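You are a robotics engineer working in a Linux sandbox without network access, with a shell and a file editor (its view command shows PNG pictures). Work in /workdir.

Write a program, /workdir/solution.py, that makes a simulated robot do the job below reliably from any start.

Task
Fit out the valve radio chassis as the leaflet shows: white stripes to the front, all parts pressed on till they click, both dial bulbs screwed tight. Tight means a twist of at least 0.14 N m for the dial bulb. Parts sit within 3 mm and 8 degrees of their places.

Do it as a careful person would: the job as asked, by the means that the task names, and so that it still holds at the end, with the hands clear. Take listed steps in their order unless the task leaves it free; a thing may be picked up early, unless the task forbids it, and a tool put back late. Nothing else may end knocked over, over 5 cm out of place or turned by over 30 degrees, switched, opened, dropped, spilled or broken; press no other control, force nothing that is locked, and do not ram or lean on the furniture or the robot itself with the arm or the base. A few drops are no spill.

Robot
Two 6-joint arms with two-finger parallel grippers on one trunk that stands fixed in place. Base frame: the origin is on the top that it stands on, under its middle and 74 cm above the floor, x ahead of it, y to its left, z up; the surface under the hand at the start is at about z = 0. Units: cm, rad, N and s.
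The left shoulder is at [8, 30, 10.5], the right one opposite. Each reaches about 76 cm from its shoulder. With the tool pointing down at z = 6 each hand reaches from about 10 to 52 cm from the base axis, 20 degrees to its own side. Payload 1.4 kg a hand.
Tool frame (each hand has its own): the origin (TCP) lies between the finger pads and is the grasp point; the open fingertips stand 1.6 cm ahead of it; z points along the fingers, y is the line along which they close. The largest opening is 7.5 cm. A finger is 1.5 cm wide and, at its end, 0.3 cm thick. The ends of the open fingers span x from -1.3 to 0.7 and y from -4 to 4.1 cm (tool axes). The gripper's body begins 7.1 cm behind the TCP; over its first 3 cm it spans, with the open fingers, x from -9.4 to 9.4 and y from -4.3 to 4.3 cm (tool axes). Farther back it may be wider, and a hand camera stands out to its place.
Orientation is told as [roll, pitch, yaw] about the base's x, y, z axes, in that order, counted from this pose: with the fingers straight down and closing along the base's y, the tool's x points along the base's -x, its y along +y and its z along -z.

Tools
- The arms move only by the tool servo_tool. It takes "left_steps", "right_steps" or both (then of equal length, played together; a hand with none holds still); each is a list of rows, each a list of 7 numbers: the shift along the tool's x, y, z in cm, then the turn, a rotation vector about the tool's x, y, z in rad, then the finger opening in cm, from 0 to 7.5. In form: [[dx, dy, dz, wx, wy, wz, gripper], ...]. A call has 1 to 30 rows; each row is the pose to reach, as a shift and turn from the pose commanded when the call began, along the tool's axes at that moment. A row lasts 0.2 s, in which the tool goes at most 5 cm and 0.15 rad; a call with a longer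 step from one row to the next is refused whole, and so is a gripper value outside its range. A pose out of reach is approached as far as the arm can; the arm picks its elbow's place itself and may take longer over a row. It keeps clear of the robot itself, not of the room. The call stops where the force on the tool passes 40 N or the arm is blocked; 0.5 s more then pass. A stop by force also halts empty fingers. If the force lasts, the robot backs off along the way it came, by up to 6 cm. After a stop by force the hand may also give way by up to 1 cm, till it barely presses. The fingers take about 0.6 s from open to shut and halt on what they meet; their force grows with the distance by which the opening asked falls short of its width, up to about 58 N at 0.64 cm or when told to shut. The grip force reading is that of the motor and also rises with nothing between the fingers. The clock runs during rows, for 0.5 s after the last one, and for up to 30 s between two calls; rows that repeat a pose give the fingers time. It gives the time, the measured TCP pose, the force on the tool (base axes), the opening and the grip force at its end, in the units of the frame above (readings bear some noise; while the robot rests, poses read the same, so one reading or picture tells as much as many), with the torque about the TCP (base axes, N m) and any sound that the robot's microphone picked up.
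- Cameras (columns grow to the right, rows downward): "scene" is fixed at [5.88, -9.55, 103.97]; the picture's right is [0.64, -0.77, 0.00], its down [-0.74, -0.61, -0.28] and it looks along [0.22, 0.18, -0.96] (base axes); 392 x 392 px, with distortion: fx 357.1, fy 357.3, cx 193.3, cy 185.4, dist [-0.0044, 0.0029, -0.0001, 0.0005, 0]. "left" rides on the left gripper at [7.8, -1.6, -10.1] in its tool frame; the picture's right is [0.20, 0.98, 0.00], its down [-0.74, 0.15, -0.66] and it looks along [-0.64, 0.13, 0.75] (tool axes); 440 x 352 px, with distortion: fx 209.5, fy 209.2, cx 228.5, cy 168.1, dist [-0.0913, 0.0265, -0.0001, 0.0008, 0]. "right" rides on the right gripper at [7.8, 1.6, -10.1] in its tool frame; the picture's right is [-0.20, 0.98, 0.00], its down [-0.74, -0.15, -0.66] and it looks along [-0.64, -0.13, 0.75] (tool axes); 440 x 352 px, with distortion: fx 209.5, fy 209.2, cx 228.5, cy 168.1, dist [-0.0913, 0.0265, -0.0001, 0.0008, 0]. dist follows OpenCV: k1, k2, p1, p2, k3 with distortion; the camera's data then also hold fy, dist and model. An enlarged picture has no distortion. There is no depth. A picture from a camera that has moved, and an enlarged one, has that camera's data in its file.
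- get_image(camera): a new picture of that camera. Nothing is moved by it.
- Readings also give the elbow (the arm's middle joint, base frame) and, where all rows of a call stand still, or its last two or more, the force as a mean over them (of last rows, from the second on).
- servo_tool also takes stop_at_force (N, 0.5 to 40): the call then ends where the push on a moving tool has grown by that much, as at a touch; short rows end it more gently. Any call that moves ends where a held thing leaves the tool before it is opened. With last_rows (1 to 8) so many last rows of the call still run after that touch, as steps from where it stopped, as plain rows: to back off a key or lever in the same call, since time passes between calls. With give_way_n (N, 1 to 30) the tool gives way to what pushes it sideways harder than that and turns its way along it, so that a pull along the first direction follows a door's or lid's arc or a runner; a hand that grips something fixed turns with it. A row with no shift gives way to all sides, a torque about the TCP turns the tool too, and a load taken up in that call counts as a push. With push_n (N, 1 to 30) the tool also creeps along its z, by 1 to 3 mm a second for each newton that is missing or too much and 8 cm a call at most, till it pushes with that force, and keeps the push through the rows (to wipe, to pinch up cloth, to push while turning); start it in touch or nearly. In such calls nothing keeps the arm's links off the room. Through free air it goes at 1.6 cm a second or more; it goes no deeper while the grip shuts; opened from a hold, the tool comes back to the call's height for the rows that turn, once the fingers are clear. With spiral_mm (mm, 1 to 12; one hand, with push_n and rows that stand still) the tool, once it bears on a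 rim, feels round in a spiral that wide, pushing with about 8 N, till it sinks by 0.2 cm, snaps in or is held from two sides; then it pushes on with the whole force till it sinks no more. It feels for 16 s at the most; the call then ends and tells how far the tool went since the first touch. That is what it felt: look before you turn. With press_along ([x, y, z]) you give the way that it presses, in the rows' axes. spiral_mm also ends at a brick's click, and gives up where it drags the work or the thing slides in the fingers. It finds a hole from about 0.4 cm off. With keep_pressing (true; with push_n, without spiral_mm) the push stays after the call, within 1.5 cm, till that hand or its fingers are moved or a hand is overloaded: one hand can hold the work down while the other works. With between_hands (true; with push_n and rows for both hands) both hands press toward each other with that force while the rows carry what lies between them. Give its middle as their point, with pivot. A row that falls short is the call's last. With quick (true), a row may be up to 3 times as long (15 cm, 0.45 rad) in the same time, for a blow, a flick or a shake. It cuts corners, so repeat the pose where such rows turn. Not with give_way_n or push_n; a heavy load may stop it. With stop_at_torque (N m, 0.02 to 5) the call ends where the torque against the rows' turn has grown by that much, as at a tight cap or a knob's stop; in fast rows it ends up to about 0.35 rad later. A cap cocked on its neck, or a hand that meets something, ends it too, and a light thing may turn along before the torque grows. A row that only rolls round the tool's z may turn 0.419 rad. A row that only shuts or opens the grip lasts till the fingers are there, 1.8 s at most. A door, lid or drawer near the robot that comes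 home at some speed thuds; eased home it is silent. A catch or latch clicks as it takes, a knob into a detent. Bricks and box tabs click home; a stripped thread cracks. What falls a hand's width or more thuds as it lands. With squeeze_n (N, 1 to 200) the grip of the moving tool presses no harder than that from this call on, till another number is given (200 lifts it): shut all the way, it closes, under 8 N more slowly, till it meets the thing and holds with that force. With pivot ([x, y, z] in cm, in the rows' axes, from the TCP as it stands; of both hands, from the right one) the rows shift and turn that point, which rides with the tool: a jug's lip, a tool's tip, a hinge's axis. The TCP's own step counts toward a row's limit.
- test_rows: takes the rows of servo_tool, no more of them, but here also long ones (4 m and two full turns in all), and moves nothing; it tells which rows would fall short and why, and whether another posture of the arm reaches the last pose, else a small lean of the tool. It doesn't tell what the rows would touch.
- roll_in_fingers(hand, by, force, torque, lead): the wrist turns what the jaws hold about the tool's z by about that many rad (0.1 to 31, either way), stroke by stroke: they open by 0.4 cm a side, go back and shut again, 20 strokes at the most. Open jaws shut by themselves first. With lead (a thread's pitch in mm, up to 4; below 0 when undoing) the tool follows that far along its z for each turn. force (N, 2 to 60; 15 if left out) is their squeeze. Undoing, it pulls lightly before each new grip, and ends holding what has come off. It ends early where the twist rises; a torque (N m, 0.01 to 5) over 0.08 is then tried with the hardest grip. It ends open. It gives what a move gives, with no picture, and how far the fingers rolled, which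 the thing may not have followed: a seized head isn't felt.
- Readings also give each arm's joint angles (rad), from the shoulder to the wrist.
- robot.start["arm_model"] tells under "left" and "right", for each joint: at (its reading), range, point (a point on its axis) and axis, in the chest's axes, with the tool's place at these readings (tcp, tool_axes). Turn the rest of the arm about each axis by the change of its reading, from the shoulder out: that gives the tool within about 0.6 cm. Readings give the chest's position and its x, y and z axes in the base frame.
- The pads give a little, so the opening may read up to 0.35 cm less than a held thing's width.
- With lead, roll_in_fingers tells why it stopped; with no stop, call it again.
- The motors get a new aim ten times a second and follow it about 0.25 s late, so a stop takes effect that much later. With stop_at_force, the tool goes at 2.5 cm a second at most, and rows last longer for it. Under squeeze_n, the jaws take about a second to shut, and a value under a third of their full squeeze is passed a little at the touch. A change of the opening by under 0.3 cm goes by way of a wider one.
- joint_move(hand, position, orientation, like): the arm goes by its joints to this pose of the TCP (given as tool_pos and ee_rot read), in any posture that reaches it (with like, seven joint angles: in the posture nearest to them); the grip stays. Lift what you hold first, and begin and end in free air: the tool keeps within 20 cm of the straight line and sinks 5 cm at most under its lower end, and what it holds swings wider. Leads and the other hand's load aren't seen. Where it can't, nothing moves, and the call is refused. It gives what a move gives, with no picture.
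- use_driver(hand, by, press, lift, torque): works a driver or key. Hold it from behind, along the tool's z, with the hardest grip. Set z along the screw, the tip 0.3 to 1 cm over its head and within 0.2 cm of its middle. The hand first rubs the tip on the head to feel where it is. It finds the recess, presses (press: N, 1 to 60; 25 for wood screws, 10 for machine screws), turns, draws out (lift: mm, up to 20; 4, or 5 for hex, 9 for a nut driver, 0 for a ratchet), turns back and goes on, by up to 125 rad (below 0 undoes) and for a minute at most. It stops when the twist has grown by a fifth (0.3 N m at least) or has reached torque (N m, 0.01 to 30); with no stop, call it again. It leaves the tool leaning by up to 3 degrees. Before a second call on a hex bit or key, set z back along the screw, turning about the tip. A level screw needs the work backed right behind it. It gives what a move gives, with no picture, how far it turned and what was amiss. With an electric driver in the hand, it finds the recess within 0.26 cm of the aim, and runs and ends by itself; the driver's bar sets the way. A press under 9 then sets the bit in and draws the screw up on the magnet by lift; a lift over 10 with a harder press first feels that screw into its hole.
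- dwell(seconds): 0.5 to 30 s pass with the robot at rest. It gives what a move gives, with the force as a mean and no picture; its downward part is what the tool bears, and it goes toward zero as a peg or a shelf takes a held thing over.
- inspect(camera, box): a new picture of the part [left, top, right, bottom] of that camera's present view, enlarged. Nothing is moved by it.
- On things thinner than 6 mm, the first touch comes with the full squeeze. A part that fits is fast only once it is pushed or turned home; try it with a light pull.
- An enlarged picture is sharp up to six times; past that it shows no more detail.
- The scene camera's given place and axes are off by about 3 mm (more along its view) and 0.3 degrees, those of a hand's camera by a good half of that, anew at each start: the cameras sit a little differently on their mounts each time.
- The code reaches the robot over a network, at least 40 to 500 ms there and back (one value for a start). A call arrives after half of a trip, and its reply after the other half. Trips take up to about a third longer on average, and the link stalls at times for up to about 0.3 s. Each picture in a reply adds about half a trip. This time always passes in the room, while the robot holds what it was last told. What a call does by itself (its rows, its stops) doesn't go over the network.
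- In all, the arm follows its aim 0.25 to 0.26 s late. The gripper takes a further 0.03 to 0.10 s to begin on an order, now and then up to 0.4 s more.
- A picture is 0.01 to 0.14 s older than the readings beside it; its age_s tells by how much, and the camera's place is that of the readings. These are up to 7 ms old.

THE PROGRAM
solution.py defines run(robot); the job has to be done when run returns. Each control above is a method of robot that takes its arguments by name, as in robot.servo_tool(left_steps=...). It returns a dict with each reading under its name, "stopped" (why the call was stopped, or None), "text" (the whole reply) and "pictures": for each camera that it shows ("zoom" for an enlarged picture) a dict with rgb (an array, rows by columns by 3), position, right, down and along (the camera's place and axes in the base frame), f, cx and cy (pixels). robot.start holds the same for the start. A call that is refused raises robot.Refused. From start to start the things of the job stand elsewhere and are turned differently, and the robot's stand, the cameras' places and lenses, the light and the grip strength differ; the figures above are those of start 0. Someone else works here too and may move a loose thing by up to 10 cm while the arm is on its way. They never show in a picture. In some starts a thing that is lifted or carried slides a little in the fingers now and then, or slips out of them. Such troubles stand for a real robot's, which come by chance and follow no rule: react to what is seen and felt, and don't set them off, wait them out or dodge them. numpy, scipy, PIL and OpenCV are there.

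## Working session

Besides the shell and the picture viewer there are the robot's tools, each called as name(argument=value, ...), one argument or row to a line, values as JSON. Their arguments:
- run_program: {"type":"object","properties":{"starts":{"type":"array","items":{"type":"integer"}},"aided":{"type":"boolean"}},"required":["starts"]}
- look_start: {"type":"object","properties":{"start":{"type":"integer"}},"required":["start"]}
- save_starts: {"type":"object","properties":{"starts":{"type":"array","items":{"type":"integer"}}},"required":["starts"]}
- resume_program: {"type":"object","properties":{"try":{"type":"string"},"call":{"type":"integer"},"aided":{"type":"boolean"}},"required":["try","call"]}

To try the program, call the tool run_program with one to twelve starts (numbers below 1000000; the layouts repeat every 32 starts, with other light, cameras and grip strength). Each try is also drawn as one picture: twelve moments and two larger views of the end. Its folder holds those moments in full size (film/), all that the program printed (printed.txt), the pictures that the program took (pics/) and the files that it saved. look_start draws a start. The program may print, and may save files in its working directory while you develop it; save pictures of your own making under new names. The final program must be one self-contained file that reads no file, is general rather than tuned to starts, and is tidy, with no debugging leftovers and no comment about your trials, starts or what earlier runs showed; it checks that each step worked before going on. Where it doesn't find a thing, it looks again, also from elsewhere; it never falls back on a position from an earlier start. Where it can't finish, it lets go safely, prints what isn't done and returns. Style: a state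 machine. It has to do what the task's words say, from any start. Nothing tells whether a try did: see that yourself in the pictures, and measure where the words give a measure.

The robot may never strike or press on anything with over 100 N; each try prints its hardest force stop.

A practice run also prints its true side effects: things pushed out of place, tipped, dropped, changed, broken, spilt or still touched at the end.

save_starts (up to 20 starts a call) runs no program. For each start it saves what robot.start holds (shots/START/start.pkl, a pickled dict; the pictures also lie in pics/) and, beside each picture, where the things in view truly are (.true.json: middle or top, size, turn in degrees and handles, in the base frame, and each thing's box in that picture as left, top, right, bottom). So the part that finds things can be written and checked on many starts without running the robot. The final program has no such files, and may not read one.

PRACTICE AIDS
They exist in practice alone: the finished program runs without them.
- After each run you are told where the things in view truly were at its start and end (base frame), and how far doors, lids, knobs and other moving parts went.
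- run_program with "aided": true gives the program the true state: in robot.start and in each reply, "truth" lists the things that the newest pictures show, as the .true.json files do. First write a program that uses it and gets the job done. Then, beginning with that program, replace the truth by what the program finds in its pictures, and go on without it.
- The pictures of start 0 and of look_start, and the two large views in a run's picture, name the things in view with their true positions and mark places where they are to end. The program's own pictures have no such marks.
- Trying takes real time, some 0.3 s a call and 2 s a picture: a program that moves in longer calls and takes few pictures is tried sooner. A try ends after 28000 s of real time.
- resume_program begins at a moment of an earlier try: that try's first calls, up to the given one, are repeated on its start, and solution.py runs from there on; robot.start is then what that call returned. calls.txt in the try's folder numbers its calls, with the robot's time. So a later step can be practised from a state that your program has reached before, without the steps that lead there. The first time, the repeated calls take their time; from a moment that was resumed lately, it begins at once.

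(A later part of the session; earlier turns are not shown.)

```bash
cd /workdir && cat src/d_arm.py
```

```text
# ---------------------------------------------------------------- keeping clear of things
class Room:
    """Boxes and cylinders over the table, to be kept clear of."""

    def __init__(self, bulk):
        self.poses = np.array([T for T, _, _ in bulk], np.float32)
        self.halves = np.array([half for _, half, _ in bulk], np.float32)
        self.round = np.array([is_round for _, _, is_round in bulk])
        self.extent = (np.abs(self.poses[:, :3, :3]) @ self.halves[:, :, None])[:, :, 0]

    def clearance(self, balls, most=3.0):
        """For balls (x, y, z, radius) of any leading shape: the room around each, up to so much."""
        flat = balls.reshape(-1, 4).astype(np.float32).T.copy()
        gaps = np.minimum(flat[2] - flat[3], most)
        reach = flat[3] + most
        low, high = flat[:3] - reach, flat[:3] + reach
        starts, ends = self.poses[:, :3, 3] - self.extent, self.poses[:, :3, 3] + self.extent
        for k in np.flatnonzero((starts < high.max(1, initial=-999)).all(1) & (ends > low.min(1, initial=999)).all(1)):
            near = np.flatnonzero(((starts[k, :, None] < high) & (ends[k, :, None] > low)).all(0))
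            out = np.abs(self.poses[k, :3, :3].T @ (flat[:3, near] - self.poses[k, :3, 3:]))
            if self.round[k]:
                out = np.array([np.hypot(out[0], out[1]), out[2]]) - self.halves[k, 1:, None]
            else:
                out -= self.halves[k, :, None]
            distance = np.linalg.norm(np.maximum(out, 0), axis=0) + np.minimum(out.max(0), 0)
            gaps[near] = np.minimum(gaps[near], distance - flat[3, near])
        return gaps.reshape(balls.shape[:-1])


def finger_balls():
    """One finger as balls; y counts outwards from its inner face."""
    balls = []
    for z, radius, count in ((1.42, 0.2, 3), (0.75, 0.32, 3), (-0.15, 0.48, 3), (-1.25, 0.68, 3), (-2.6, 0.95, 3)):
        for x in np.linspace(0.6 - 0.8 * radius, z - 2.15 + 1.2 * radius, count):
            balls.append((x, radius, z, radius))
    return np.array(balls + [(x, 1.35, z, 1.4) for x, z in ((-0.6, -4.6), (-2.8, -4.6), (-5.0, -4.9), (-0.6, -6.4), (-8.0, -7.0))])


FINGER_BALLS = finger_balls()
TIP_BALLS = 18
BODY_BALLS = np.array([(x, y, -8.3, 1.6) for x in (-0.8, -4.4, -7.9) for y in (-2.9, 0, 2.9)]
                      + [(-4.4, 0, -11.5, 3.4), (-7.6, 0, -10.3, 2.1), (-4.4, 0, -16.6, 4.3)])
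CAMERA_BALLS = np.array([(8.4, 1.7, -10.7, 2.2), (5.2, 1.1, -11.2, 1.3), (2.2, 0.6, -11.4, 1.3)])
GUARDED_BALLS = np.array([(x, side * y, z, r) for side in (1, -1) for x, y, z, r in (
    (0, 3.9, 1.4, 0.05), (-0.6, 5.1, -4.6, 1.1), (-5, 5.1, -4.9, 0.85), (-8, 5.1, -7, 1.1), (-0.8, 2.9, -8.3, 1.15), (-7.9, 2.9, -8.3, 1.0))]
    + [(-4.4, 0, -11.5, 2.5), (-4.4, 0, -16.6, 2.4), (8.4, 1.7, -10.7, 0.9), (4, 0.9, -11.3, 0.65)])
CAMERA_MOUNT = {"left": pose(rot((-0.599, -0.488, 1.303)), (7.758, -1.606, -9.998)),
                "right": pose(rot((-0.515, -0.633, 1.690)), (7.762, 1.607, -10.069))}
FIELD = np.linspace(-1.4, 1.4, 57)
NO_LOAD = np.zeros((0, 4))


def fingers_at(opening):
    finger = FINGER_BALLS + np.multiply.outer(np.divide(opening, 2), [0, 1, 0, 0])[..., None, :]
    return np.stack([finger, finger * (1, -1, 1, 1)], -2).reshape(finger.shape[:-2] + (2 * len(FINGER_BALLS), 4))


def moved_balls(T, balls):
    centres = apply(T, balls[..., :3])
    return np.concatenate([centres, np.broadcast_to(balls[..., 3:], centres.shape[:-1] + (1,))], -1)


def from_line(points, start, end):
    """Distances of rows of points from the lines between two points."""
    start, span = start[..., None, :], (end - start)[..., None, :]
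    share = np.clip(((points - start) * span).sum(-1) / (span * span).sum(-1), 0, 1)
    return np.linalg.norm(points - start - share[..., None] * span, axis=-1)


def guard_gap(side, q):
    """About how far the hand is from where the robot itself stops it short of its trunk, the arm's base or the upper arm."""
    T, points, axes = arm_chain(side, q)
    base, shoulder, elbow, wrist, centre = (points[..., k, :] for k in range(5))
    hand = apply(T, GUARDED_BALLS[:, :3] * (1, -1 if side == "left" else 1, 1))
    hand = np.concatenate([hand, np.stack([centre - 4.0 * axes[..., 4, :], wrist], -2)], -2)
    back = 0.73 * np.cross(unit(elbow - shoulder), axes[..., 1, :])
    out = np.maximum(np.abs(hand - ARM_BASE[side] - 0.85 * EX) - (1.05, 8.45, 4.65), 0)
    gaps = [from_line(hand, 0 * EZ, 6.2 * EZ) - 4.9, from_line(hand, base, base + 10 * EZ) - 5.25,
            np.linalg.norm(out, axis=-1) - 2.7, from_line(hand, shoulder + back, elbow + back) - 5.7]
    return (np.min(gaps, 0) - np.r_[GUARDED_BALLS[:, 3], 3.5, 4.45]).min(-1)


def dense(path, step=0.03):
    """A path of joint angles with no joint going farther than so much from point to point."""
    path = np.asarray(path)
    counts = np.maximum(np.ceil(np.abs(np.diff(path[:, :6], axis=0)).max(1) / step), 1).astype(int)
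    return np.vstack([a + (b - a) * np.arange(n)[:, None] / n for a, b, n in zip(path, path[1:], counts)] + [path[-1]])


def gripper_solids(opening):
    """What the gripper hides from its own camera, with a little to spare."""
    corners = np.array([(0.75, -0.12, 1.75), (-0.7, -0.12, 1.75), (0.75, 0.5, 1.75), (-0.7, 0.5, 1.75),
                        (0.85, -0.05, -5.6), (0.85, 3.0, -5.6), (-7.9, -0.05, -5.6), (-7.9, 3.0, -5.6)])
    fingers = [hull_planes((corners + (0, opening / 2, 0)) * (1, side, 1)) for side in (1, -1)]
    return Solids(fingers + [box_planes((-9.6, -6.5, -16), (1.0, 6.5, -5.5))])


# ---------------------------------------------------------------- one arm
STIFFNESS = np.array([80.0, 80.0, 80.0, 10.0, 10.0, 10.0])
FRICTION = np.array([5.0, 10.0, 9.0, 8.0, 7.0, 8.0]) * 1e-3
JOINT_COSTS = np.array([1.0, 1.0, 0.8, 0.6, 0.6, 0.4])
# How far the hand may truly lie from its readings, in six groups of six: the joints' zeros, their sag under the
# hand's weight, their errors that change with their angles, the stand, the camera's mount, and the rest.
ERROR_SIZES = np.array([(0.015, 0.03, 0.04, 0.045, 0.035, 0.035), (0.001, 0.03, 0.04, 0.045, 0.02, 0.005),
                        (0.005, 0.05, 0.015, 0.01, 0.01, 0.003), (1.3, 0.8, 0.5, 0.01, 0.01, 0.02),
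                        (0.12, 0.12, 0.15, 0.004, 0.004, 0.004), (0.045, 0.045, 0.045, 0.002, 0.002, 0.002)]).ravel()
JOINTS, STAND, MOUNT, REST = slice(0, 18), slice(18, 24), slice(24, 30), slice(30, 36)


def kinship(q, other, width):
    """How alike postures are, from 0 to 1."""
    return np.exp(-(((q - other) * JOINT_COSTS / width) ** 2).sum(-1))


class Mishap(Exception):
    """A move ended otherwise than it was meant to."""


class Arm:
    """Moves one arm, and learns from its camera where its hand truly is."""

    def __init__(self, robot, side):
        self.robot, self.side = robot, side
        self.errors, self.doubt, self.snapped = np.zeros(36), np.diag(ERROR_SIZES ** 2), False
        self.parking = np.array([1.1 if side == "left" else -1.0, -0.5, 1.5, 1.0, 0, 0])
        self.read(robot.start)
        self.aim, self.aim_known = self.joints.copy(), False
        self.opening, self.last_look, self.troubles, self.barred = 7.5, self.joints, [], []
        self.lens, self.gain = View(robot.start["pictures"][side]), np.ones(3, np.float32)
        self.fixed_balls = np.vstack([BODY_BALLS, CAMERA_BALLS * (1, -1 if side == "left" else 1, 1, 1)])
        self.field = self.free_field()
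        q = np.random.default_rng(0).uniform((-2.3, -0.9, 0.3, 0.4, -0.9, -1.9), (2.3, 1.0, 2.7, 1.48, 0.9, 1.9), (14000, 6))
        T = forward(side, q)
        self.lookouts = q[(np.abs(T[:, 2, 3] - 24) < 9) & (T[:, 2, 2] < -0.6) & (T[:, 0, 3] > 0)]
        self.novelty = np.ones(len(self.lookouts))

    def read(self, reply):
        q = joints_from_reading(self.side, reply[self.side + "_joint angles"])
        weights = np.repeat([100.0, 1500.0], 3)
        gap = difference(pose_from_reading(self.side, reply), forward(self.side, q)) * weights
        rows = np.vstack([jacobian(self.side, q) * weights[:, None], 2000 * np.eye(6)])
        self.joints = q + np.linalg.lstsq(rows, np.r_[gap, np.zeros(6)], rcond=None)[0]
        self.width = reply[self.side + "_gripper_width"]
        self.force = np.array(reply.get(self.side + "_mean force", reply[self.side + "_force"]))
        self.twist = reply[self.side + "_torque"][2]
        self.snapped |= any(line.startswith("heard") and ("snap" in line or "click" in line) for line in reply["text"].splitlines())
        return reply

    def parked(self):
        return np.abs(self.joints - self.parking).max() < 0.1

    # where the hand is
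    def error_terms(self, q):
        T, points, axes = arm_chain(self.side, q)
        levers = T[..., None, :3, 3] - 12 * T[..., None, :3, 2] - 4 * T[..., None, :3, 0] - points
        return np.stack([np.ones_like(q), (levers[..., 0] * axes[..., 1] - levers[..., 1] * axes[..., 0]) / 30, np.cos(q) - 0.7], -2)

    def joint_errors(self, q):
        return (self.errors[JOINTS].reshape(3, 6) * self.error_terms(q)).sum(-2)

    def ends(self):
        base, stand, mount, rest = pose(p=ARM_BASE[self.side]), self.errors[STAND], self.errors[MOUNT], self.errors[REST]
        return nudged(base, stand) @ inv(base), nudged(np.eye(4), mount + rest)

    def hand(self, q=None):
        q = self.joints if q is None else q
        before, after = self.ends()
        return before @ forward(self.side, q + self.joint_errors(q)) @ after

    def solve(self, T):
        """The readings at which the hand truly has these poses, and how far they are inside its reach."""
        before, after = self.ends()
        true, margin = inverse(self.side, inv(before) @ T @ inv(after))
        q = true - self.joint_errors(true - self.joint_errors(true))
        return q, np.minimum(margin, np.minimum(q - JOINT_LOW, JOINT_HIGH - q).min(-1))

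    def sensitivity(self, point):
        """How the errors shift and turn the hand, told about a point in the room."""
        T, J = self.hand(), jacobian(self.side, self.joints, point)
        own = lever(point - T[:3, 3]) @ np.kron(np.eye(2), T[:3, :3])
        return np.hstack([J * term for term in self.error_terms(self.joints)] + [lever(point - ARM_BASE[self.side]), own, own])

    def uncertainty(self, point):
        G = self.sensitivity(point)
        return G @ self.doubt @ G.T

    def learn(self, fit, T, own=np.zeros((6, 6))):
        """Takes in that a thing at T, give or take its own covariance, was seen as the fit tells. Gives its likeliest pose."""
        G = -self.sensitivity(T[:3, 3])
        before = G @ self.doubt @ G.T + own
        weight, step = np.linalg.inv(before), difference(fit.T, T)
        gain = self.doubt @ G.T @ weight
        self.errors = self.errors + gain @ step
        self.doubt = self.doubt - gain @ (before - np.linalg.inv(weight + fit.information)) @ gain.T
        return nudged(T, own @ weight @ step)

    def distrust(self, share):
        """Gives up a share of what was learnt."""
        self.doubt = self.doubt + share * (np.diag(ERROR_SIZES ** 2) - self.doubt)

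    def forget_locals(self):
        kept = np.ones(36)
        kept[REST] = 0.9 * np.exp(-np.abs(self.joints - self.last_look).sum() / 0.5)
        fresh = (1 - kept ** 2) * ERROR_SIZES ** 2
        fresh[STAND] += np.array([0.015, 0.015, 0, 0, 0, 0.0003]) ** 2
        self.errors, self.doubt = self.errors * kept, self.doubt * np.outer(kept, kept) + np.diag(fresh)
        self.last_look = self.joints

    # pictures
    def look(self, points=None, size=None):
        """A picture, enlarged on some points with so much around them if they are given."""
        self.forget_locals()
        if points is None:
            picture = self.robot.get_image(camera=self.side)["pictures"][self.side]
        else:
            pixels, depth = self.aimed(self.lens).project(np.atleast_2d(points))
            rim = size * self.lens.focal[0] / np.maximum(depth, 3.0)[:, None]
            low, high, whole = (pixels - rim).min(0), (pixels + rim).max(0), self.lens.size
            span = whole * np.clip(((high - low) / whole).max(), 0.17, 0.99)
            corner = np.clip((low + high - span) / 2, 0, whole - span - 1)
            picture = self.robot.inspect(camera=self.side, box=[int(v) for v in (*corner, *(corner + span))])["pictures"]["zoom"]
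        return self.aimed(View(picture))

    def aimed(self, view):
        T = self.hand()
        view.camera, view.blockers, view.gain = T @ CAMERA_MOUNT[self.side], gripper_solids(self.width).at(T), self.gain
        return view

    def sight(self, q, spots, near):
        """How well the camera would show spots (point and normal) from each posture, from 0 to 1."""
        cameras, spots = (self.hand(q) @ CAMERA_MOUNT[self.side]).astype(np.float32), spots.astype(np.float32)
        rays = spots[:, :3] - cameras[:, None, :3, 3]
        local, distance = rays @ cameras[:, :3, :3], np.linalg.norm(rays, axis=-1)
        cells = (local[..., :2] / np.maximum(local[..., 2:], 0.1) + FIELD[-1]) / (FIELD[1] - FIELD[0])
        cells = np.clip(cells + 0.5, 0, len(FIELD) - 1).astype(np.int16)
        facing = np.clip(-(rays * spots[:, 3:6]).sum(-1) / distance / 0.4 - 0.85, 0, 1)
        return self.field[cells[..., 1], cells[..., 0]] * np.minimum(near / distance, 1) ** 2 * facing

    def free_field(self):
        """The directions in which the camera sees past the open fingers."""
        view = self.aimed(self.lens)
        points = apply(view.camera, 30 * np.stack(np.broadcast_arrays(FIELD, FIELD[:, None], 1.0), -1).reshape(-1, 3))
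        free = view.shows(points, 10).reshape(len(FIELD), -1).astype(np.uint8)
        return np.clip((cv2.distanceTransform(free, cv2.DIST_L2, 3) - 1) / 3.5, 0, 1) ** 0.7

    # room taken up
    def balls(self, q, opening, load=NO_LOAD, T=None):
        """The hand, what it holds and the arm as balls; the fingertips come first."""
        T = self.hand(q) if T is None else T
        _, points, axes = arm_chain(self.side, q)
        links = [points[..., 4, :] - 4.0 * axes[..., 4, :], points[..., 3, :]]
        links += [points[..., 3, :] + s * (points[..., 2, :] - points[..., 3, :]) for s in (0.25, 0.5, 0.75, 1.0)]
        links = np.stack(links, -2)
        links = np.concatenate([links, np.full(links.shape[:-1] + (1,), 5.0)], -1)
        return np.concatenate([moved_balls(T, fingers_at(opening)), moved_balls(T, np.vstack([self.fixed_balls, load])), links], -2)

    def clearance(self, room, q, opening, load=NO_LOAD, T=None):
        """The room around each ball, and last that which the robot's own guard may still grant."""
        balls = self.balls(q, opening, load, T)
        gaps = room.clearance(balls)
        if len(load):
            points, held = arm_chain(self.side, q)[1], slice(-6 - len(load), -6)
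            for a, b, radius in ((0, 1, 4.6), (1, 2, 3.7)):
                distance = from_line(balls[..., held, :3], points[..., a, :], points[..., b, :])
                gaps[..., held] = np.minimum(gaps[..., held], distance - load[:, 3] - radius)
        return np.concatenate([gaps, self.guard(q)[..., None] + 0.2], -1)

    def guard(self, q):
        """How far the hand is from where the robot stops it, less about the postures that the robot has barred."""
        errors = [(max(guard_gap(self.side, other), 0) + 0.4) * kinship(q, other, 0.35) for other in self.barred]
        return guard_gap(self.side, q) - np.max(errors, 0, initial=0)

    def allowed(self, q):
        """Whether the robot's own guard lets the arm have these joint angles. Where that is in doubt, the robot is asked."""
        if not -0.2 < self.guard(q) < 3.0:
            return self.guard(q) > 0
        for folded in ((-0.95, 2.15, 1.1), (-0.6, 1.6, 1.3)):
            way = [self.aim] + [np.r_[end[0], folded, end[4:]] for end in (self.aim, q)] + [q]
            aims = np.vstack([np.linspace(a, b, 11)[1:] for a, b in zip(way, way[1:])])
            if "30 (row" not in self.robot.test_rows(**self.rows(aims))["text"]:
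                return True
        self.barred.append(q)
        return False

    def barred_on(self, path):
        """Asks the robot about a path; gives the first joint angles on it that its guard bars, if there are any."""
        aims = path[np.linspace(len(path) - 1, 0, min(len(path), 30)).astype(int)[::-1]]
        row = re.search(r"row (\d+):[^;]*would meet", self.robot.test_rows(**self.rows(aims))["text"])
        return aims[int(row[1]) - 1] if row else None

    def shyness(self, q):
        """A cost for postures like those in which something has gone wrong."""
        return sum(2.5 * kinship(q, other, 0.2) for other in self.troubles)

    def bulk(self, q):
        """This arm as something for the other one to keep clear of."""
        points = arm_chain(self.side, q)[1]
        upper = [np.r_[points[1] + s * (points[2] - points[1]), 5.0] for s in (0, 0.25, 0.5, 0.75)]
        balls = np.vstack([self.balls(q, 7.5)[2 * len(FINGER_BALLS) - 8:], upper, np.r_[self.hand(q)[:3, 3], 4.0]])
        return [post_at(x, y, r + 3, z - r - 3, z + r + 3) for x, y, z, r in balls] + [post_at(*points[0, :2], 7.0, 0, 12)]

    # moving
    def rows(self, aims):
        steps = inv(forward(self.side, self.aim)) @ forward(self.side, aims)
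        turns = rotvec(steps[:, :3, :3])
        for before, turn in zip(turns, turns[1:]):
            if before @ turn < -4:
                turn -= 2 * np.pi * unit(turn)
        return {self.side + "_steps": np.c_[steps[:, :3, 3], turns, np.full(len(steps), self.opening)].tolist()}

    def play(self, aims, opening=None, **options):
        """Sends joint aims as rows."""
        self.opening = self.opening if opening is None else float(np.clip(opening, 0, 7.5))
        aims = np.clip(np.atleast_2d(aims), JOINT_LOW + 0.002, JOINT_HIGH - 0.002)
        for first in range(0, len(aims), 30):
            way = np.vstack([self.aim, aims[first:first + 30]])
            reply = self.read(self.robot.servo_tool(**self.rows(way[1:]), **options))
            self.aim = way[-1]
            self.aim_known &= bool(guard_gap(self.side, way[1:]).min() > 2.0)
            if reply["stopped"] or "out of reach" in reply["text"]:
                self.aim, self.aim_known = self.joints.copy(), False
                short = re.search(r"\(row (\d+):.*short by ([\d.]+) cm", reply["text"])
                if short and not reply["stopped"]:
                    # Only a stop takes the aim back to where the hand is; a push stays on.
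                    last = way[int(short[1]) - 1:][:2]
                    self.aim = last.mean(0) if np.abs(last[1] - last[0]).max() < 0.05 else self.aim
                self.barred += [self.aim] * ("would meet" in reply["text"])
                raise Mishap(reply["stopped"] or "the arm fell short")

    def follow(self, path, speed=1.0, opening=None, rest=0, **options):
        """Goes from the present aim through the joint aims of a path, starting and ending gently."""
        path = np.vstack([self.aim, np.clip(path, JOINT_LOW + 0.002, JOINT_HIGH - 0.002)])
        path = dense(np.c_[path, np.r_[np.ravel(speed)[0], np.broadcast_to(speed, len(path) - 1)]])
        path, speed = path[:, :6], path[1:, 6]
        T = forward(self.side, path)
        shifts = np.linalg.norm(np.diff(T[:, :3, 3], axis=0), axis=1)
        turns = np.linalg.norm(rotvec(T[1:, :3, :3] @ np.swapaxes(T[:-1, :3, :3], 1, 2)), axis=1)
        lengths = np.max([shifts / 4.7, turns / 0.14, np.abs(np.diff(path, axis=0)).max(1) / 0.2], axis=0) / speed
        marks = np.r_[0, np.cumsum(lengths + 1e-9)]
        count = int(np.ceil(marks[-1] + min(marks[-1], 2.0)))
        pace = np.minimum(np.minimum(np.arange(1, count + 1), np.arange(count, 0, -1)) / 3, 1.0)
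        pace = pace if marks[-1] <= pace.sum() else np.ones(count)
        times = np.cumsum(pace) / pace.sum() * marks[-1]
        aims = np.array([np.interp(times, marks, column) for column in path.T]).T
        self.play(np.vstack([aims] + [aims[-1]] * rest), opening, **options)

    def renew_aim(self):
        """In free air: makes the robot's aim and the one reckoned with here the same again."""
        q = np.clip(self.joints, JOINT_LOW + 0.03, JOINT_HIGH - 0.03)
        T = forward(self.side, q)
        angles = Rotation.from_matrix(T[:3, :3] @ TOOL_DOWN).as_euler("xyz")
        try:
            self.read(self.robot.joint_move(hand=self.side, position=T[:3, 3].tolist(), orientation=angles.tolist()))
        except self.robot.Refused:
            return
        self.aim, self.aim_known = q, True

    def miss(self, q, point):
        """How far a point that rides with the hand, and the hand's turn, are from where they would be at q."""
        gap = jacobian(self.side, self.joints, point) @ (q - self.joints)
        return np.linalg.norm(gap[:3]), np.linalg.norm(gap[3:])

    def settle(self, T, point=None, within=0.1, tries=4):
        """Works off what friction leaves between the hand and a pose close by."""
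        q = self.solve(T)[0]
        point = T[:3, 3] if point is None else point
        for _ in range(tries):
            shift, turn = self.miss(q, point)
            if shift < within and turn < 0.2 * within:
                return
            if not self.aim_known:
                self.aim = self.joints + np.clip(self.aim - self.joints, -2 * FRICTION, 2 * FRICTION)
            lead = np.clip(self.aim - self.joints - 0.3 * (q - self.joints), -3 * FRICTION, 3 * FRICTION)
            self.follow([q + np.where(np.abs(q - self.joints) > 2 * FRICTION, 0.8 * FRICTION * np.sign(q - self.joints), lead)], 0.6)

    def leading(self, path, pushes, point):
        """Aims that lead a path of readings by the joints' friction and by pushes downwards."""
        lead, aims = np.clip(self.aim - self.joints, -1.5 * FRICTION, 1.5 * FRICTION), []
        for before, q, push in zip(path, path[1:], pushes):
            lead = lead + (FRICTION * np.sign(q - before) - lead) * np.clip(np.abs(q - before) / 0.002 - 0.3, 0, 0.6)
            aims.append(q + lead + self.give(q, point, push))
        return aims

    def glide(self, path, speed, push=0.0, point=0 * EZ, rest=0):
        """Follows a path of readings closely, with a push downwards that grows along it."""
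        self.follow(self.leading(path, push * np.linspace(0, 1, len(path))[1:] ** 2, point), speed, rest=rest)

    def trace(self, path, push, point):
        """Follows a path of readings closely, a row to each point, pushing downwards all the way."""
        self.play(self.leading(path, np.full(len(path), push), point))

    def give(self, q, point, push):
        """How far the soft joints give way when a point on the hand pushes down so hard."""
        _, points, axes = arm_chain(self.side, q)
        return np.cross(axes, point[..., None, :] - points)[..., 2] * -push / 100 / STIFFNESS

    def grip(self, opening, squeeze=200):
        self.play([self.aim] * 3, opening, squeeze_n=squeeze)
```

```bash
cd /workdir && sed -n 150,300p runs/026_start37/out.txt | cut -c1-200 | grep -v "learn\|stops so far"; tail -30 runs/026_start37/printed.txt | cut -c1-250
```

```text
    load [ 0.02 -0.   -0.03 -0.06  0.04  0.07]
    align [0.97] off [-0.   -0.06  0.89 -0.1  -0.07  0.12] F [-0.1 -0.7 -1.6] w 1.37
    lower [0.07 0.04 1.5 ] off [-0.03 -0.    0.59  0.39 -0.33  0.12] F [1.9 3.6 6.1] w 1.37
    stir [0.07 0.18] off [-0.   -0.08  0.58  0.25 -0.25  0.03] F [-0.1  1.2  3.1] w 1.37
    align [0.97] off [-0.06 -0.04  0.88 -0.22  0.07  0.01] F [ 0.2 -1.1  0.2] w 1.37
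      sight_load 0.54 n113 s0.4 [ 0.01  0.01  0.01 -0.49  0.08  0.06]
    load [ 0.02 -0.01 -0.04 -0.02  0.53  0.02]
    align [0.97] off [-0.03 -0.08  0.83 -0.11  0.1  -0.04] F [-0.8 -2.3 -2.1] w 1.37
    lower [0.07 0.04 1.5 ] off [ 0.04  0.01  0.59  0.44 -0.18 -0.16] F [1.6 4.9 5.8] w 1.37
    stir [0.07 0.35] off [-0.11  0.02  0.58  0.46 -0.11  0.16] F [0.4 1.7 4. ] w 1.37
    align [0.97] off [ 0.01  0.08  1.01  0.15  0.18 -0.09] F [0.5 0.5 0.2] w 1.37
      sight_load 0.54 n112 s0.4 [ 0.01  0.   -0.    0.06 -0.2  -0.15]
    load [ 0.01 -0.02 -0.03  0.14  0.42  0.19]
    align [0.97] off [-0.02 -0.04  0.86 -0.16  0.01 -0.01] F [-1.3 -0.6 -1. ] w 1.37
    lower [0.07 0.04 1.5 ] off [-0.02  0.01  0.55  0.06 -0.16  0.02] F [1.4 3.9 7.7] w 1.37
    stir [0.07 0.5 ] off [-0.06 -0.01  0.58  0.27 -0.13  0.19] F [1.7 1.2 5.7] w 1.37
   ## Mishap("the dial bulb doesn't go in")
RECOVER dial bulb t508 call 191 view 32 cpu 44
CARRY dial bulb t512 call 193 view 32 cpu 44
    goal True None [22.09  2.18  6.  ] [-30.4   0. ] q [ 0.96  0.52  1.3   1.37 -0.08  0.94]
INSERT dial bulb t516 call 194 view 32 cpu 44
      sight_load 0.62 n108 s0.7 [ 0.03 -0.   -0.01 -0.02 -1.42  0.04]
    load [-0.02 -0.02 -0.03  0.25 -0.99  0.16]
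    align [0.97] off [ 0.04 -0.    0.94 -0.06 -0.13 -0.19] F [1.6 2.5 0.1] w 1.37
      sight_load 0.64 n109 s0.9 [ 0.01 -0.   -0.03 -0.01 -0.37 -0.01]
    load [-0.04 -0.02  0.    0.27 -1.36  0.17]
    align [0.97] off [-0.01 -0.06  1.08  0.03 -0.01 -0.  ] F [ 0.1 -0.7  0.1] w 1.37
    lower [0.07 0.04 1.5 ] off [-0.08  0.04  0.51  0.2   0.04 -0.03] F [1.7 3.  7.4] w 1.37
    stir [0.07 0.18] off [-0.08 -0.01  0.51  0.14 -0.23 -0.56] F [-2.1 -1.9  2.9] w 1.37
RELEASE dial bulb t541 call 207 view 34 cpu 45
    grip (2.2600000000000002,) 2.23
    grip (7.5,) 7.53
CHOOSE dial bulb t549 call 211 view 34 cpu 45
SCREW dial bulb t549 call 211 view 34 cpu 45
      sits 0.66 n125 s0.6 [ 0.02 -0.   -0.1  -0.05 -0.71  0.03]
    sits True
    down [-0.05 -0.02 -0.08 -0.06 -0.02  0.14] [0.  0.2 0.7]
    grip (0.0, 45) 1.39
    twist 0.05 z 8.14
    grip (2.6,) 2.57
    grip (0.0, 45) 1.37
    twist 0.07 z 8.07
    grip (2.6,) 2.56
    grip (0.0, 45) 1.36
    twist 0.04 z 8.01
    grip (2.6,) 2.59
    grip (0.0, 45) 1.36
    twist 0.04 z 7.99
    grip (2.6,) 2.56
    grip (0.0, 45) 1.37
    twist 0.06 z 8.20
    grip (2.6,) 2.54
    grip (0.0, 45) 1.35
    twist 0.06 z 8.00
    grip (2.6,) 2.54
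    grip (0.0, 45) 1.36
      ! 681.5 ['stopped in row 23 (right hand): the held thing left the tool; the commanded pose is now the measured one']
   ## Mishap('stopped in row 23 (right hand): the held thing left the tool; the commanded pose is now the measured one')
RECOVER dial bulb t682 call 258 view 35 cpu 46
    grip (1.36,) 1.41
    grip (7.5,) 7.47
CHOOSE dial bulb t692 call 264 view 35 cpu 46
SCREW dial bulb t692 call 264 view 35 cpu 46
      sits 0.21 n130 s0.3 [-0.    0.01  0.07 -0.1  -0.11 -0.07]
    sits True
    down [-0.11 -0.12 -0.2  -0.23  0.26 -0.15] [-1.4 -1.1 -0.9]
    grip (0.0, 45) 1.34
      ! 716.2 ['stopped in row 13 (right hand): the held thing left the tool; the commanded pose is now the measured one']
   ## Mishap('stopped in row 13 (right hand): the held thing left the tool; the commanded pose is now the measured one')
RECOVER dial bulb t716 call 277 view 36 cpu 47
    grip (1.36,) 1.38
    grip (7.5,) 7.48
CHOOSE dial bulb t726 call 283 view 36 cpu 47
SCREW dial bulb t726 call 283 view 36 cpu 47
      sits 0.27 n124 s0.6 [-0.01  0.   -0.17  0.02 -0.08 -0.02]
    sits True
    down [ 0.05 -0.03 -0.04  0.13  0.    0.13] [ 0.  -0.3  1.8]
    grip (0.0, 45) 1.36
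      ! 751.6 ['stopped in row 14 (left hand): the held thing left the tool; the commanded pose is now the measured one']
   ## Mishap('stopped in row 14 (left hand): the held thing left the tool; the commanded pose is now the measured one')
RECOVER dial bulb t752 call 294 view 37 cpu 48
    grip (1.36,) 1.42
    grip (7.5,) 7.48
CHOOSE dial bulb t762 call 300 view 37 cpu 48
SCREW dial bulb t762 call 300 view 37 cpu 48
      sits 0.24 n125 s0.2 [ 0.    0.   -0.05  0.01  0.13  0.07]
    sits True
    down [ 0.04 -0.   -0.14  0.18 -0.12  0.1 ] [ 0.1 -0.4  0.1]
    grip (0.0, 45) 1.35
      ! 786.5 ['stopped in row 17 (left hand): the held thing left the tool; the commanded pose is now the measured one']
   ## Mishap('stopped in row 17 (left hand): the held thing left the tool; the commanded pose is now the measured one')
RECOVER dial bulb t786 call 313 view 38 cpu 49
    grip (1.36,) 1.36
    grip (7.5,) 7.48
CHOOSE dial bulb t796 call 319 view 38 cpu 49
SCREW dial bulb t796 call 319 view 38 cpu 49
      sits 0.23 n131 s0.4 [-0.01 -0.   -0.12  0.12 -0.04  0.  ]
    sits True
    down [ 0.02  0.01 -0.02  0.13 -0.06  0.11] [ 0.2 -0.4  1.3]
    grip (0.0, 45) 1.36
      ! 816.1 ['stopped in row 14 (left hand): the held thing left the tool; the commanded pose is now the measured one']
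   ## Mishap('stopped in row 14 (left hand): the held thing left the tool; the commanded pose is now the measured one')
RECOVER dial bulb t816 call 329 view 39 cpu 49
    grip (1.36,) 1.35
    grip (7.5,) 7.49
CHOOSE dial bulb t826 call 335 view 39 cpu 49
SCREW dial bulb t826 call 335 view 39 cpu 49
      sits 0.21 n126 s0.3 [-0.   -0.   -0.07  0.24  0.02  0.06]
    sits True
    down [ 0.02  0.07  0.03 -0.05 -0.05  0.17] [ 0.2 -0.4  0.8]
    grip (0.0, 45) 1.35
      ! 845.1 ['stopped in row 13 (left hand): the held thing left the tool; the commanded pose is now the measured one']
   ## Mishap('stopped in row 13 (left hand): the held thing left the tool; the commanded pose is now the measured one')
RECOVER dial bulb t845 call 344 view 40 cpu 50
    grip (1.36,) 1.4
    grip (7.5,) 7.48
CHOOSE dial bulb t855 call 350 view 40 cpu 50
SCREW dial bulb t855 call 350 view 40 cpu 50
      sits 0.22 n125 s0.3 [ 0.01  0.    0.02  0.18  0.13 -0.01]
    sits True
    down [ 0.02  0.   -0.12  0.2  -0.06 -0.  ] [ 0.5 -1.5  0.2]
    grip (0.0, 45) 1.32
    twist 0.37 z 8.10
    grip (2.6,) 2.58
    grip (0.0, 45) 1.32
    twist 0.32 z 8.20
    grip (2.6,) 2.55
    grip (7.5,) 7.49
    DONE dial bulb
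CHOOSE dial bulb t897 call 370 view 41 cpu 51
INSPECT brown knob t897 call 370 view 41 cpu 51
      search best 0.56 n300 s0.8 view 43
      search sight_thing 0.58 n300 s0.6 view 43
    thing brown knob True [ 20.28 -14.13   2.08] [-3.64  0.46]
PLAN brown knob t902 call 373 view 43 cpu 52
    plan brown knob cost 0.60 direct 457 337
APPROACH brown knob t902 call 373 view 43 cpu 52
      search sight_thing 0.44 n300 s0.7 view 44
insert: the dial bulb doesn't go in
screw: stopped in row 23 (right hand): the held thing left the tool; the commanded pose is now the measured one
screw: stopped in row 13 (right hand): the held thing left the tool; the commanded pose is now the measured one
screw: stopped in row 14 (left hand): the held thing left the tool; the commanded pose is now the measured one
screw: stopped in row 17 (left hand): the held thing left the tool; the commanded pose is now the measured one
screw: stopped in row 14 (left hand): the held thing left the tool; the commanded pose is now the measured one
screw: stopped in row 13 (left hand): the held thing left the tool; the commanded pose is now the measured one
```

```bash
cd /workdir && cat exp/t78.py; cat exp/dbg.py | head -60; python exp/t78.py 026 37 right 255 260; python exp/t78.py 026 37 right 274 279;  python exp/t78.py 026 37 left 291 296; python exp/t78.py 026 37 left 357 370
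```

```text
exec(open('/workdir/exp/tl.py').read())
L=load(sys.argv[1],int(sys.argv[2])); s=sys.argv[3]
for d in L:
    if d['name']=='call' and int(sys.argv[4])<=d['call']<=int(sys.argv[5]):
        r=d['r']; print(d['call'],d['what'],d['state'],len(d['kw'].get(s+'_steps',[])),'t',r['clock'],joints_from_reading(s,r[s+'_joint angles']).round(3),r[s+'_tool_pos'],r[s+'_force'],r[s+'_gripper_width'],r[s+'_gripper_force'],(r['stopped'] or '')[:60])


# ---- development logging
import pickle,time,sys
np.set_printoptions(precision=2,suppress=True,linewidth=190)
OUT=open('out.txt','w',buffering=1); LOGF=open('log.pk','wb'); NOW=dict(clock=0,n=0,state='',view=None,truth=None,call=0)
def say(*a): print(*a,file=OUT)
def dump(**d): pickle.dump(d,LOGF); LOGF.flush()
def deg(d): return np.asarray(d)*[1,1,1,57.3,57.3,57.3]
def snapshot(f):
    b=f.bench
    return dict(chassis=b.chassis,furniture=[(FURNITURE.index(t.kind),t.T) for t in b.furniture],parts=[(t.kind.name,t.T,t.fitted) for t in b.parts],
                arms=[dict(errors=a.errors,doubt=a.doubt,joints=a.joints,gain=a.gain,width=a.width) for a in f.arms])
def flush_view():
    if NOW['view']:
        v,d=NOW['view']; NOW['view']=None
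        dump(name=d.pop('state'),png=cv2.imencode('.png',v.rgb)[1],camera=v.camera,focal=v.focal,centre=v.centre,dist=v.dist,blockers=v.blockers.bodies,gain=v.gain,**d)
class Spy:
    def __init__(s,robot): s.robot=robot; s.start=robot.start; s.Refused=robot.Refused
    def __getattr__(s,name):
        def call(**kw):
            flush_view(); r=getattr(s.robot,name)(**kw); NOW['call']+=1; NOW['clock']=r.get('clock',NOW['clock'])
            if name in('get_image','inspect'): NOW['truth']=r.get('truth')
            extra=[l for l in r['text'].split('\n') if l and not l.startswith(('clock','left_','right_','chest','pictur','left joints','right joints','truth'))] if name not in('get_image','inspect','test_rows') else 0
            if 'left_joint angles' in r: dump(name='call',call=NOW['call'],what=name,state=NOW['state'],kw=kw,r={k:v for k,v in r.items() if k not in('pictures','truth','text')})
            extra=extra and [l for l in extra if 'joints allow' not in l and 'stops so far' not in l]
            if extra: say('      !',NOW['clock'],extra)
            return r
        return call
_look=Arm.look
def look(s,*a,**k):
    v=_look(s,*a,**k); NOW['n']+=1; NOW['view']=(v,dict(state=NOW['state'],n=NOW['n'],side=s.side,joints=s.joints,truth=NOW['truth'],fits=[])); return v
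Arm.look=look
_learn=Arm.learn
def learn(s,fit,T,*a):
    say('      learn %.2f n%d s%.1f'%(fit.score,fit.count,fit.surprise),deg(difference(fit.T,T))); return _learn(s,fit,T,*a)
Arm.learn=learn
_route=route
def route(arm,room,goal,*a):
    r=_route(arm,room,goal,*a)
    if r is None: say('      no route',arm.side,arm.joints,goal); dump(name='noroute',side=arm.side,joints=arm.joints,goal=goal,args=a,errors=arm.errors,room=room.__dict__)
    return r
_sc=Fitter.sight_chassis
def sc(s,*a,**k):
    r=_sc(s,*a,**k)
    if not r: say('      chassis not seen, view',NOW['n'])
    return r
Fitter.sight_chassis=sc
def tilt(T): return np.degrees([np.arctan2(T[1,0],T[0,0]),np.arccos(np.clip(T[2,2],-1,1))])
def wrap(cls,name,after):
    f=getattr(cls,name)
    def g(s,*a,**k):
        r=f(s,*a,**k); after(s,r,*a,**k); return r
    setattr(cls,name,g)
def off(s):
    d=deg(difference(s.arm.hand()@s.hold,s.target())); return 'off %s F %s w %.2f'%(d,s.arm.force,s.arm.width)
wrap(Fitter,'lower',lambda s,r,*a,**k: say('    lower',np.array(a),off(s)) if len(a)>1 else 0)
wrap(Fitter,'align',lambda s,r,*a: say('    align',np.array(a),off(s)))
wrap(Fitter,'stir',lambda s,r,*a: say('    stir',np.array(a),off(s)))
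wrap(Fitter,'sight_load',lambda s,r,v: (say('    load',deg(difference(s.hold,s.first_hold))),NOW['view'] and NOW['view'][1]['fits'].append((s.part.kind.name,s.arm.hand()@s.hold))))
255 servo_tool screw 1 t 672.4 [ 1.225  0.271  1.682  1.159  0.012 -1.904] [22.37, 2.55, 8.43] [-0.3, 2.5, 0.1] 2.54 0.1 
256 servo_tool screw 1 t 673.5 [ 1.227  0.265  1.682  1.155  0.014 -1.904] [22.35, 2.64, 8.66] [0.8, 2.3, -0.3] 2.54 0.0 
257 servo_tool screw 3 t 675.9 [ 1.227  0.265  1.682  1.15   0.01  -1.904] [22.36, 2.8, 8.65] [0.2, 2.1, -0.2] 1.36 36.4 
258 servo_tool screw 25 t 681.5 [1.049 0.511 1.349 1.208 0.052 0.585] [23.7, 3.9, 7.94] [-1.0, -0.4, -0.9] 0.01 0.0 stopped in row 23 (right hand): the held thing left the tool
259 servo_tool recover 2 t 682.9 [1.049 0.511 1.349 1.208 0.052 0.585] [23.69, 3.9, 7.95] [-0.8, -0.2, -0.7] 0.01 0.1 
260 servo_tool recover 1 t 684.0 [1.049 0.511 1.349 1.208 0.052 0.585] [23.68, 3.9, 7.95] [-0.3, -0.8, -1.0] 0.01 0.0 
274 servo_tool screw 1 t 709.5 [ 1.239  0.365  1.555  1.19   0.012 -1.309] [21.95, 2.66, 8.41] [-0.5, -0.8, -0.5] 2.59 0.0 
275 servo_tool screw 1 t 710.7 [ 1.241  0.365  1.555  1.19   0.012 -1.302] [21.88, 2.66, 8.42] [-1.4, -1.1, -0.9] 2.59 0.1 
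276 servo_tool screw 3 t 712.8 [ 1.241  0.365  1.555  1.176  0.016 -1.304] [22.03, 3.0, 8.45] [-0.2, -0.2, -0.9] 1.34 36.8 
277 servo_tool screw 25 t 716.2 [ 1.147  0.527  1.306  1.216  0.016 -0.141] [22.58, 4.64, 8.45] [1.2, 1.3, 0.4] 0.0 0.1 stopped in row 13 (right hand): the held thing left the tool
278 servo_tool recover 2 t 717.6 [ 1.147  0.527  1.306  1.216  0.016 -0.141] [22.56, 4.63, 8.45] [0.2, 0.5, -0.4] 0.0 0.2 
279 servo_tool recover 1 t 718.8 [ 1.147  0.527  1.307  1.216  0.016 -0.141] [22.56, 4.62, 8.44] [1.1, 1.2, 1.3] 0.0 0.1 
291 servo_tool screw 4 t 744.6 [-0.929  0.312  1.59   1.225  0.026 -0.826] [22.59, 1.69, 9.37] [1.0, -1.2, 1.8] 2.59 0.0 
292 servo_tool screw 2 t 746.0 [-0.929  0.312  1.625  1.187  0.023 -0.826] [22.61, 1.77, 8.43] [0.0, -0.3, 1.8] 2.59 0.0 
293 servo_tool screw 3 t 748.0 [-0.927  0.312  1.627  1.19   0.018 -0.824] [22.64, 1.97, 8.4] [0.6, -0.2, 3.1] 1.36 41.5 
294 servo_tool screw 25 t 751.6 [-1.094  0.346  1.571  1.152  0.037  0.405] [22.46, 0.53, 8.36] [-1.1, 0.4, -1.1] 0.0 7.0 stopped in row 14 (left hand): the held thing left the tool;
295 servo_tool recover 2 t 753.0 [-1.094  0.346  1.571  1.152  0.037  0.405] [22.47, 0.53, 8.36] [-0.9, 1.1, -0.7] 0.0 6.8 
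296 servo_tool recover 1 t 754.2 [-1.094  0.346  1.571  1.152  0.037  0.405] [22.47, 0.53, 8.37] [-0.6, 0.5, -0.1] 0.0 6.7 
357 servo_tool screw 1 t 866.4 [-1.119  0.604  1.267  1.497 -0.057  0.297] [22.27, 1.58, 8.35] [0.3, 3.0, -0.6] 2.65 0.0 
358 servo_tool screw 1 t 867.7 [-1.117  0.604  1.269  1.497 -0.054  0.3  ] [22.28, 1.59, 8.35] [0.0, -0.5, 0.1] 2.65 0.1 
359 servo_tool screw 1 t 868.9 [-1.117  0.604  1.272  1.497 -0.054  0.298] [22.26, 1.7, 8.24] [0.5, -1.5, 0.2] 2.65 0.1 
360 servo_tool screw 3 t 871.0 [-1.117  0.604  1.272  1.496 -0.061  0.304] [22.43, 1.73, 8.28] [0.0, 0.3, 0.6] 1.32 43.0 
361 servo_tool screw 17 t 875.3 [-1.293  0.035  2.018  0.979 -0.211  1.904] [21.89, 1.94, 8.36] [-1.6, -2.9, 3.0] 1.33 43.2 
362 servo_tool screw 4 t 877.1 [-1.293  0.035  2.018  0.979 -0.211  1.904] [21.89, 1.91, 8.37] [0.7, 0.0, 0.2] 1.35 43.2 
363 servo_tool screw 3 t 878.9 [-1.293  0.035  2.018  0.979 -0.211  1.902] [21.87, 1.9, 8.37] [0.5, 0.4, 0.8] 2.58 0.1 
364 servo_tool screw 15 t 883.1 [-1.115  0.6    1.272  1.497 -0.054  0.298] [22.28, 1.69, 8.35] [-2.1, 4.1, -1.7] 2.58 0.1 
365 servo_tool screw 3 t 885.2 [-1.112  0.6    1.271  1.496 -0.059  0.3  ] [22.48, 1.71, 8.36] [0.2, 2.0, 0.1] 1.32 43.3 
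366 servo_tool screw 12 t 888.7 [-1.297  0.297  1.698  1.197 -0.206  1.182] [21.68, 1.49, 8.38] [0.4, -2.8, 2.4] 1.33 44.1 
367 servo_tool screw 4 t 890.5 [-1.295  0.297  1.698  1.197 -0.206  1.18 ] [21.7, 1.51, 8.39] [0.8, 1.7, -1.1] 1.33 44.3 
368 servo_tool screw 3 t 892.3 [-1.297  0.297  1.698  1.197 -0.206  1.18 ] [21.69, 1.5, 8.39] [0.5, 0.8, 0.8] 2.55 0.2 
369 servo_tool screw 7 t 894.8 [-1.293  0.29   1.555  1.36  -0.206  1.182] [21.78, 1.56, 12.25] [0.0, 0.8, -0.4] 2.55 0.1 
370 servo_tool screw 3 t 896.9 [-1.293  0.281  1.553  1.36  -0.206  1.182] [21.76, 1.54, 12.54] [-0.3, 0.8, -0.8] 7.49 0.0 
```

```bash
cd /workdir && head -30 runs/026_start34/out.txt | cut -c1-220; python exp/t78.py 026 34 right 1 16; grep -n "force" runs/026_start34/calls.txt | head -5; ls runs/026_start34
```

```text
FIND_CHASSIS  t0 call 0 view 0 cpu 1
      search seek_chassis 0.56 n496 s0.4 view 0
CALIBRATE  t11 call 5 view 0 cpu 4
      learn 0.76 n428 s0.9 [0.23 1.21 0.37 1.07 0.23 1.52]
      learn 0.75 n454 s1.4 [ 0.6   0.24 -0.13  0.6  -0.63  0.24]
      learn 0.67 n445 s2.5 [ 0.04 -0.49 -0.29 -0.69  0.25 -0.23]
      ! 32.9 ['stopped in row 4 (right hand): the force on the tool passed its limit at 40 N (the readings are from after the stop); the commanded pose is now the measured one']
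   ## Mishap('stopped in row 4 (right hand): the force on the tool passed its limit at 40 N (the readings are from after the stop); the commanded pose is now the measured one')
RECOVER  t33 call 13 view 3 cpu 5
FIND_CHASSIS  t33 call 13 view 3 cpu 5
      search seek_chassis 0.56 n496 s0.4 view 3
CALIBRATE  t35 call 16 view 3 cpu 7
      learn 0.78 n453 s1.3 [ 0.21 -0.09 -0.   -0.31 -0.33 -0.01]
      learn 0.70 n425 s1.0 [-0.07 -0.01 -0.1  -0.23  0.   -0.03]
      learn 0.72 n434 s1.4 [ 0.12 -0.06  0.08 -0.16 -0.05 -0.06]
      learn 0.58 n477 s1.3 [ 1.43 -1.57 -0.89 -1.    0.61 -0.19]
      learn 0.57 n488 s1.0 [ 0.13  0.24  0.28  0.28 -0.05 -0.1 ]
      learn 0.63 n406 s1.5 [-0.26  0.04  0.22  0.09 -0.02  0.16]
SURVEY  t72 call 30 view 9 cpu 10
      chassis not seen, view 10
      learn 0.58 n316 s0.8 [-0.45  0.08 -0.12 -0.18  0.63  0.1 ]
      learn 0.77 n346 s0.4 [ 0.04 -0.05  0.05 -0.07  0.02  0.02]
      search sight_chassis 0.00 n0 s0.0 view 13
      chassis not seen, view 13
      search sight_chassis 0.00 n0 s0.0 view 14
      chassis not seen, view 14
      learn 0.70 n418 s1.6 [-0.18 -0.02  0.02 -0.05  0.07 -0.03]
      learn 0.76 n230 s0.9 [ 0.03  0.08  0.02  0.08 -0.05  0.04]
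      learn 0.70 n450 s0.7 [ 0.07  0.02  0.    0.05 -0.03  0.04]
      chassis not seen, view 18
1 servo_tool find_chassis 0 t 4.6 [ 0.009  0.457  1.279  1.447 -0.007  0.012] [39.43, -29.51, 12.27] [-0.5, -0.1, -0.3] 7.47 0.0 
2 joint_move find_chassis 0 t 5.4 [ 0.009  0.457  1.279  1.447 -0.007  0.012] [39.43, -29.51, 12.27] [-0.7, 0.0, 0.0] 7.47 0.1 
3 servo_tool find_chassis 18 t 10.0 [-0.983 -0.501  1.504  1.072 -0.075  0.01 ] [21.3, -50.6, 36.44] [1.3, 3.1, 2.0] 7.46 0.1 
4 joint_move find_chassis 0 t 10.8 [-0.977 -0.503  1.506  1.072 -0.082  0.017] [21.49, -50.4, 36.38] [1.4, 0.1, 2.5] 7.51 0.1 
6 servo_tool calibrate 0 t 17.4 [-0.983 -0.503  1.506  1.072 -0.086  0.017] [21.44, -50.44, 36.43] [1.0, 0.5, 0.3] 7.52 0.1 
8 servo_tool calibrate 0 t 23.2 [-0.983 -0.503  1.506  1.072 -0.086  0.017] [21.43, -50.44, 36.42] [0.7, 0.0, 0.9] 7.51 0.1 
10 servo_tool calibrate 0 t 27.7 [-0.983 -0.503  1.508  1.072 -0.086  0.017] [21.42, -50.44, 36.42] [0.5, 0.1, 1.3] 7.51 0.0 
12 servo_tool calibrate 0 t 31.4 [-0.984 -0.503  1.508  1.072 -0.086  0.017] [21.42, -50.44, 36.41] [1.7, 0.1, 1.4] 7.52 0.1 
13 servo_tool calibrate 23 t 32.9 [-0.855 -0.419  1.431  1.079 -0.121  0.066] [25.7, -49.23, 37.0] [0.4, 0.5, 0.0] 7.52 0.0 stopped in row 4 (right hand): the force on the tool passed 
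14 servo_tool find_chassis 4 t 34.4 [-0.976 -0.508  1.499  1.044 -0.077  0.026] [21.65, -50.59, 37.35] [4.1, 5.7, 1.5] 7.46 0.1 
15 joint_move find_chassis 0 t 35.3 [-0.976 -0.51   1.501  1.042 -0.093  0.033] [21.87, -50.42, 37.35] [0.4, -0.2, 2.3] 7.48 0.0 
calls.txt
film
film.png
log.pk
out.txt
pics
printed.txt
solution.py
```

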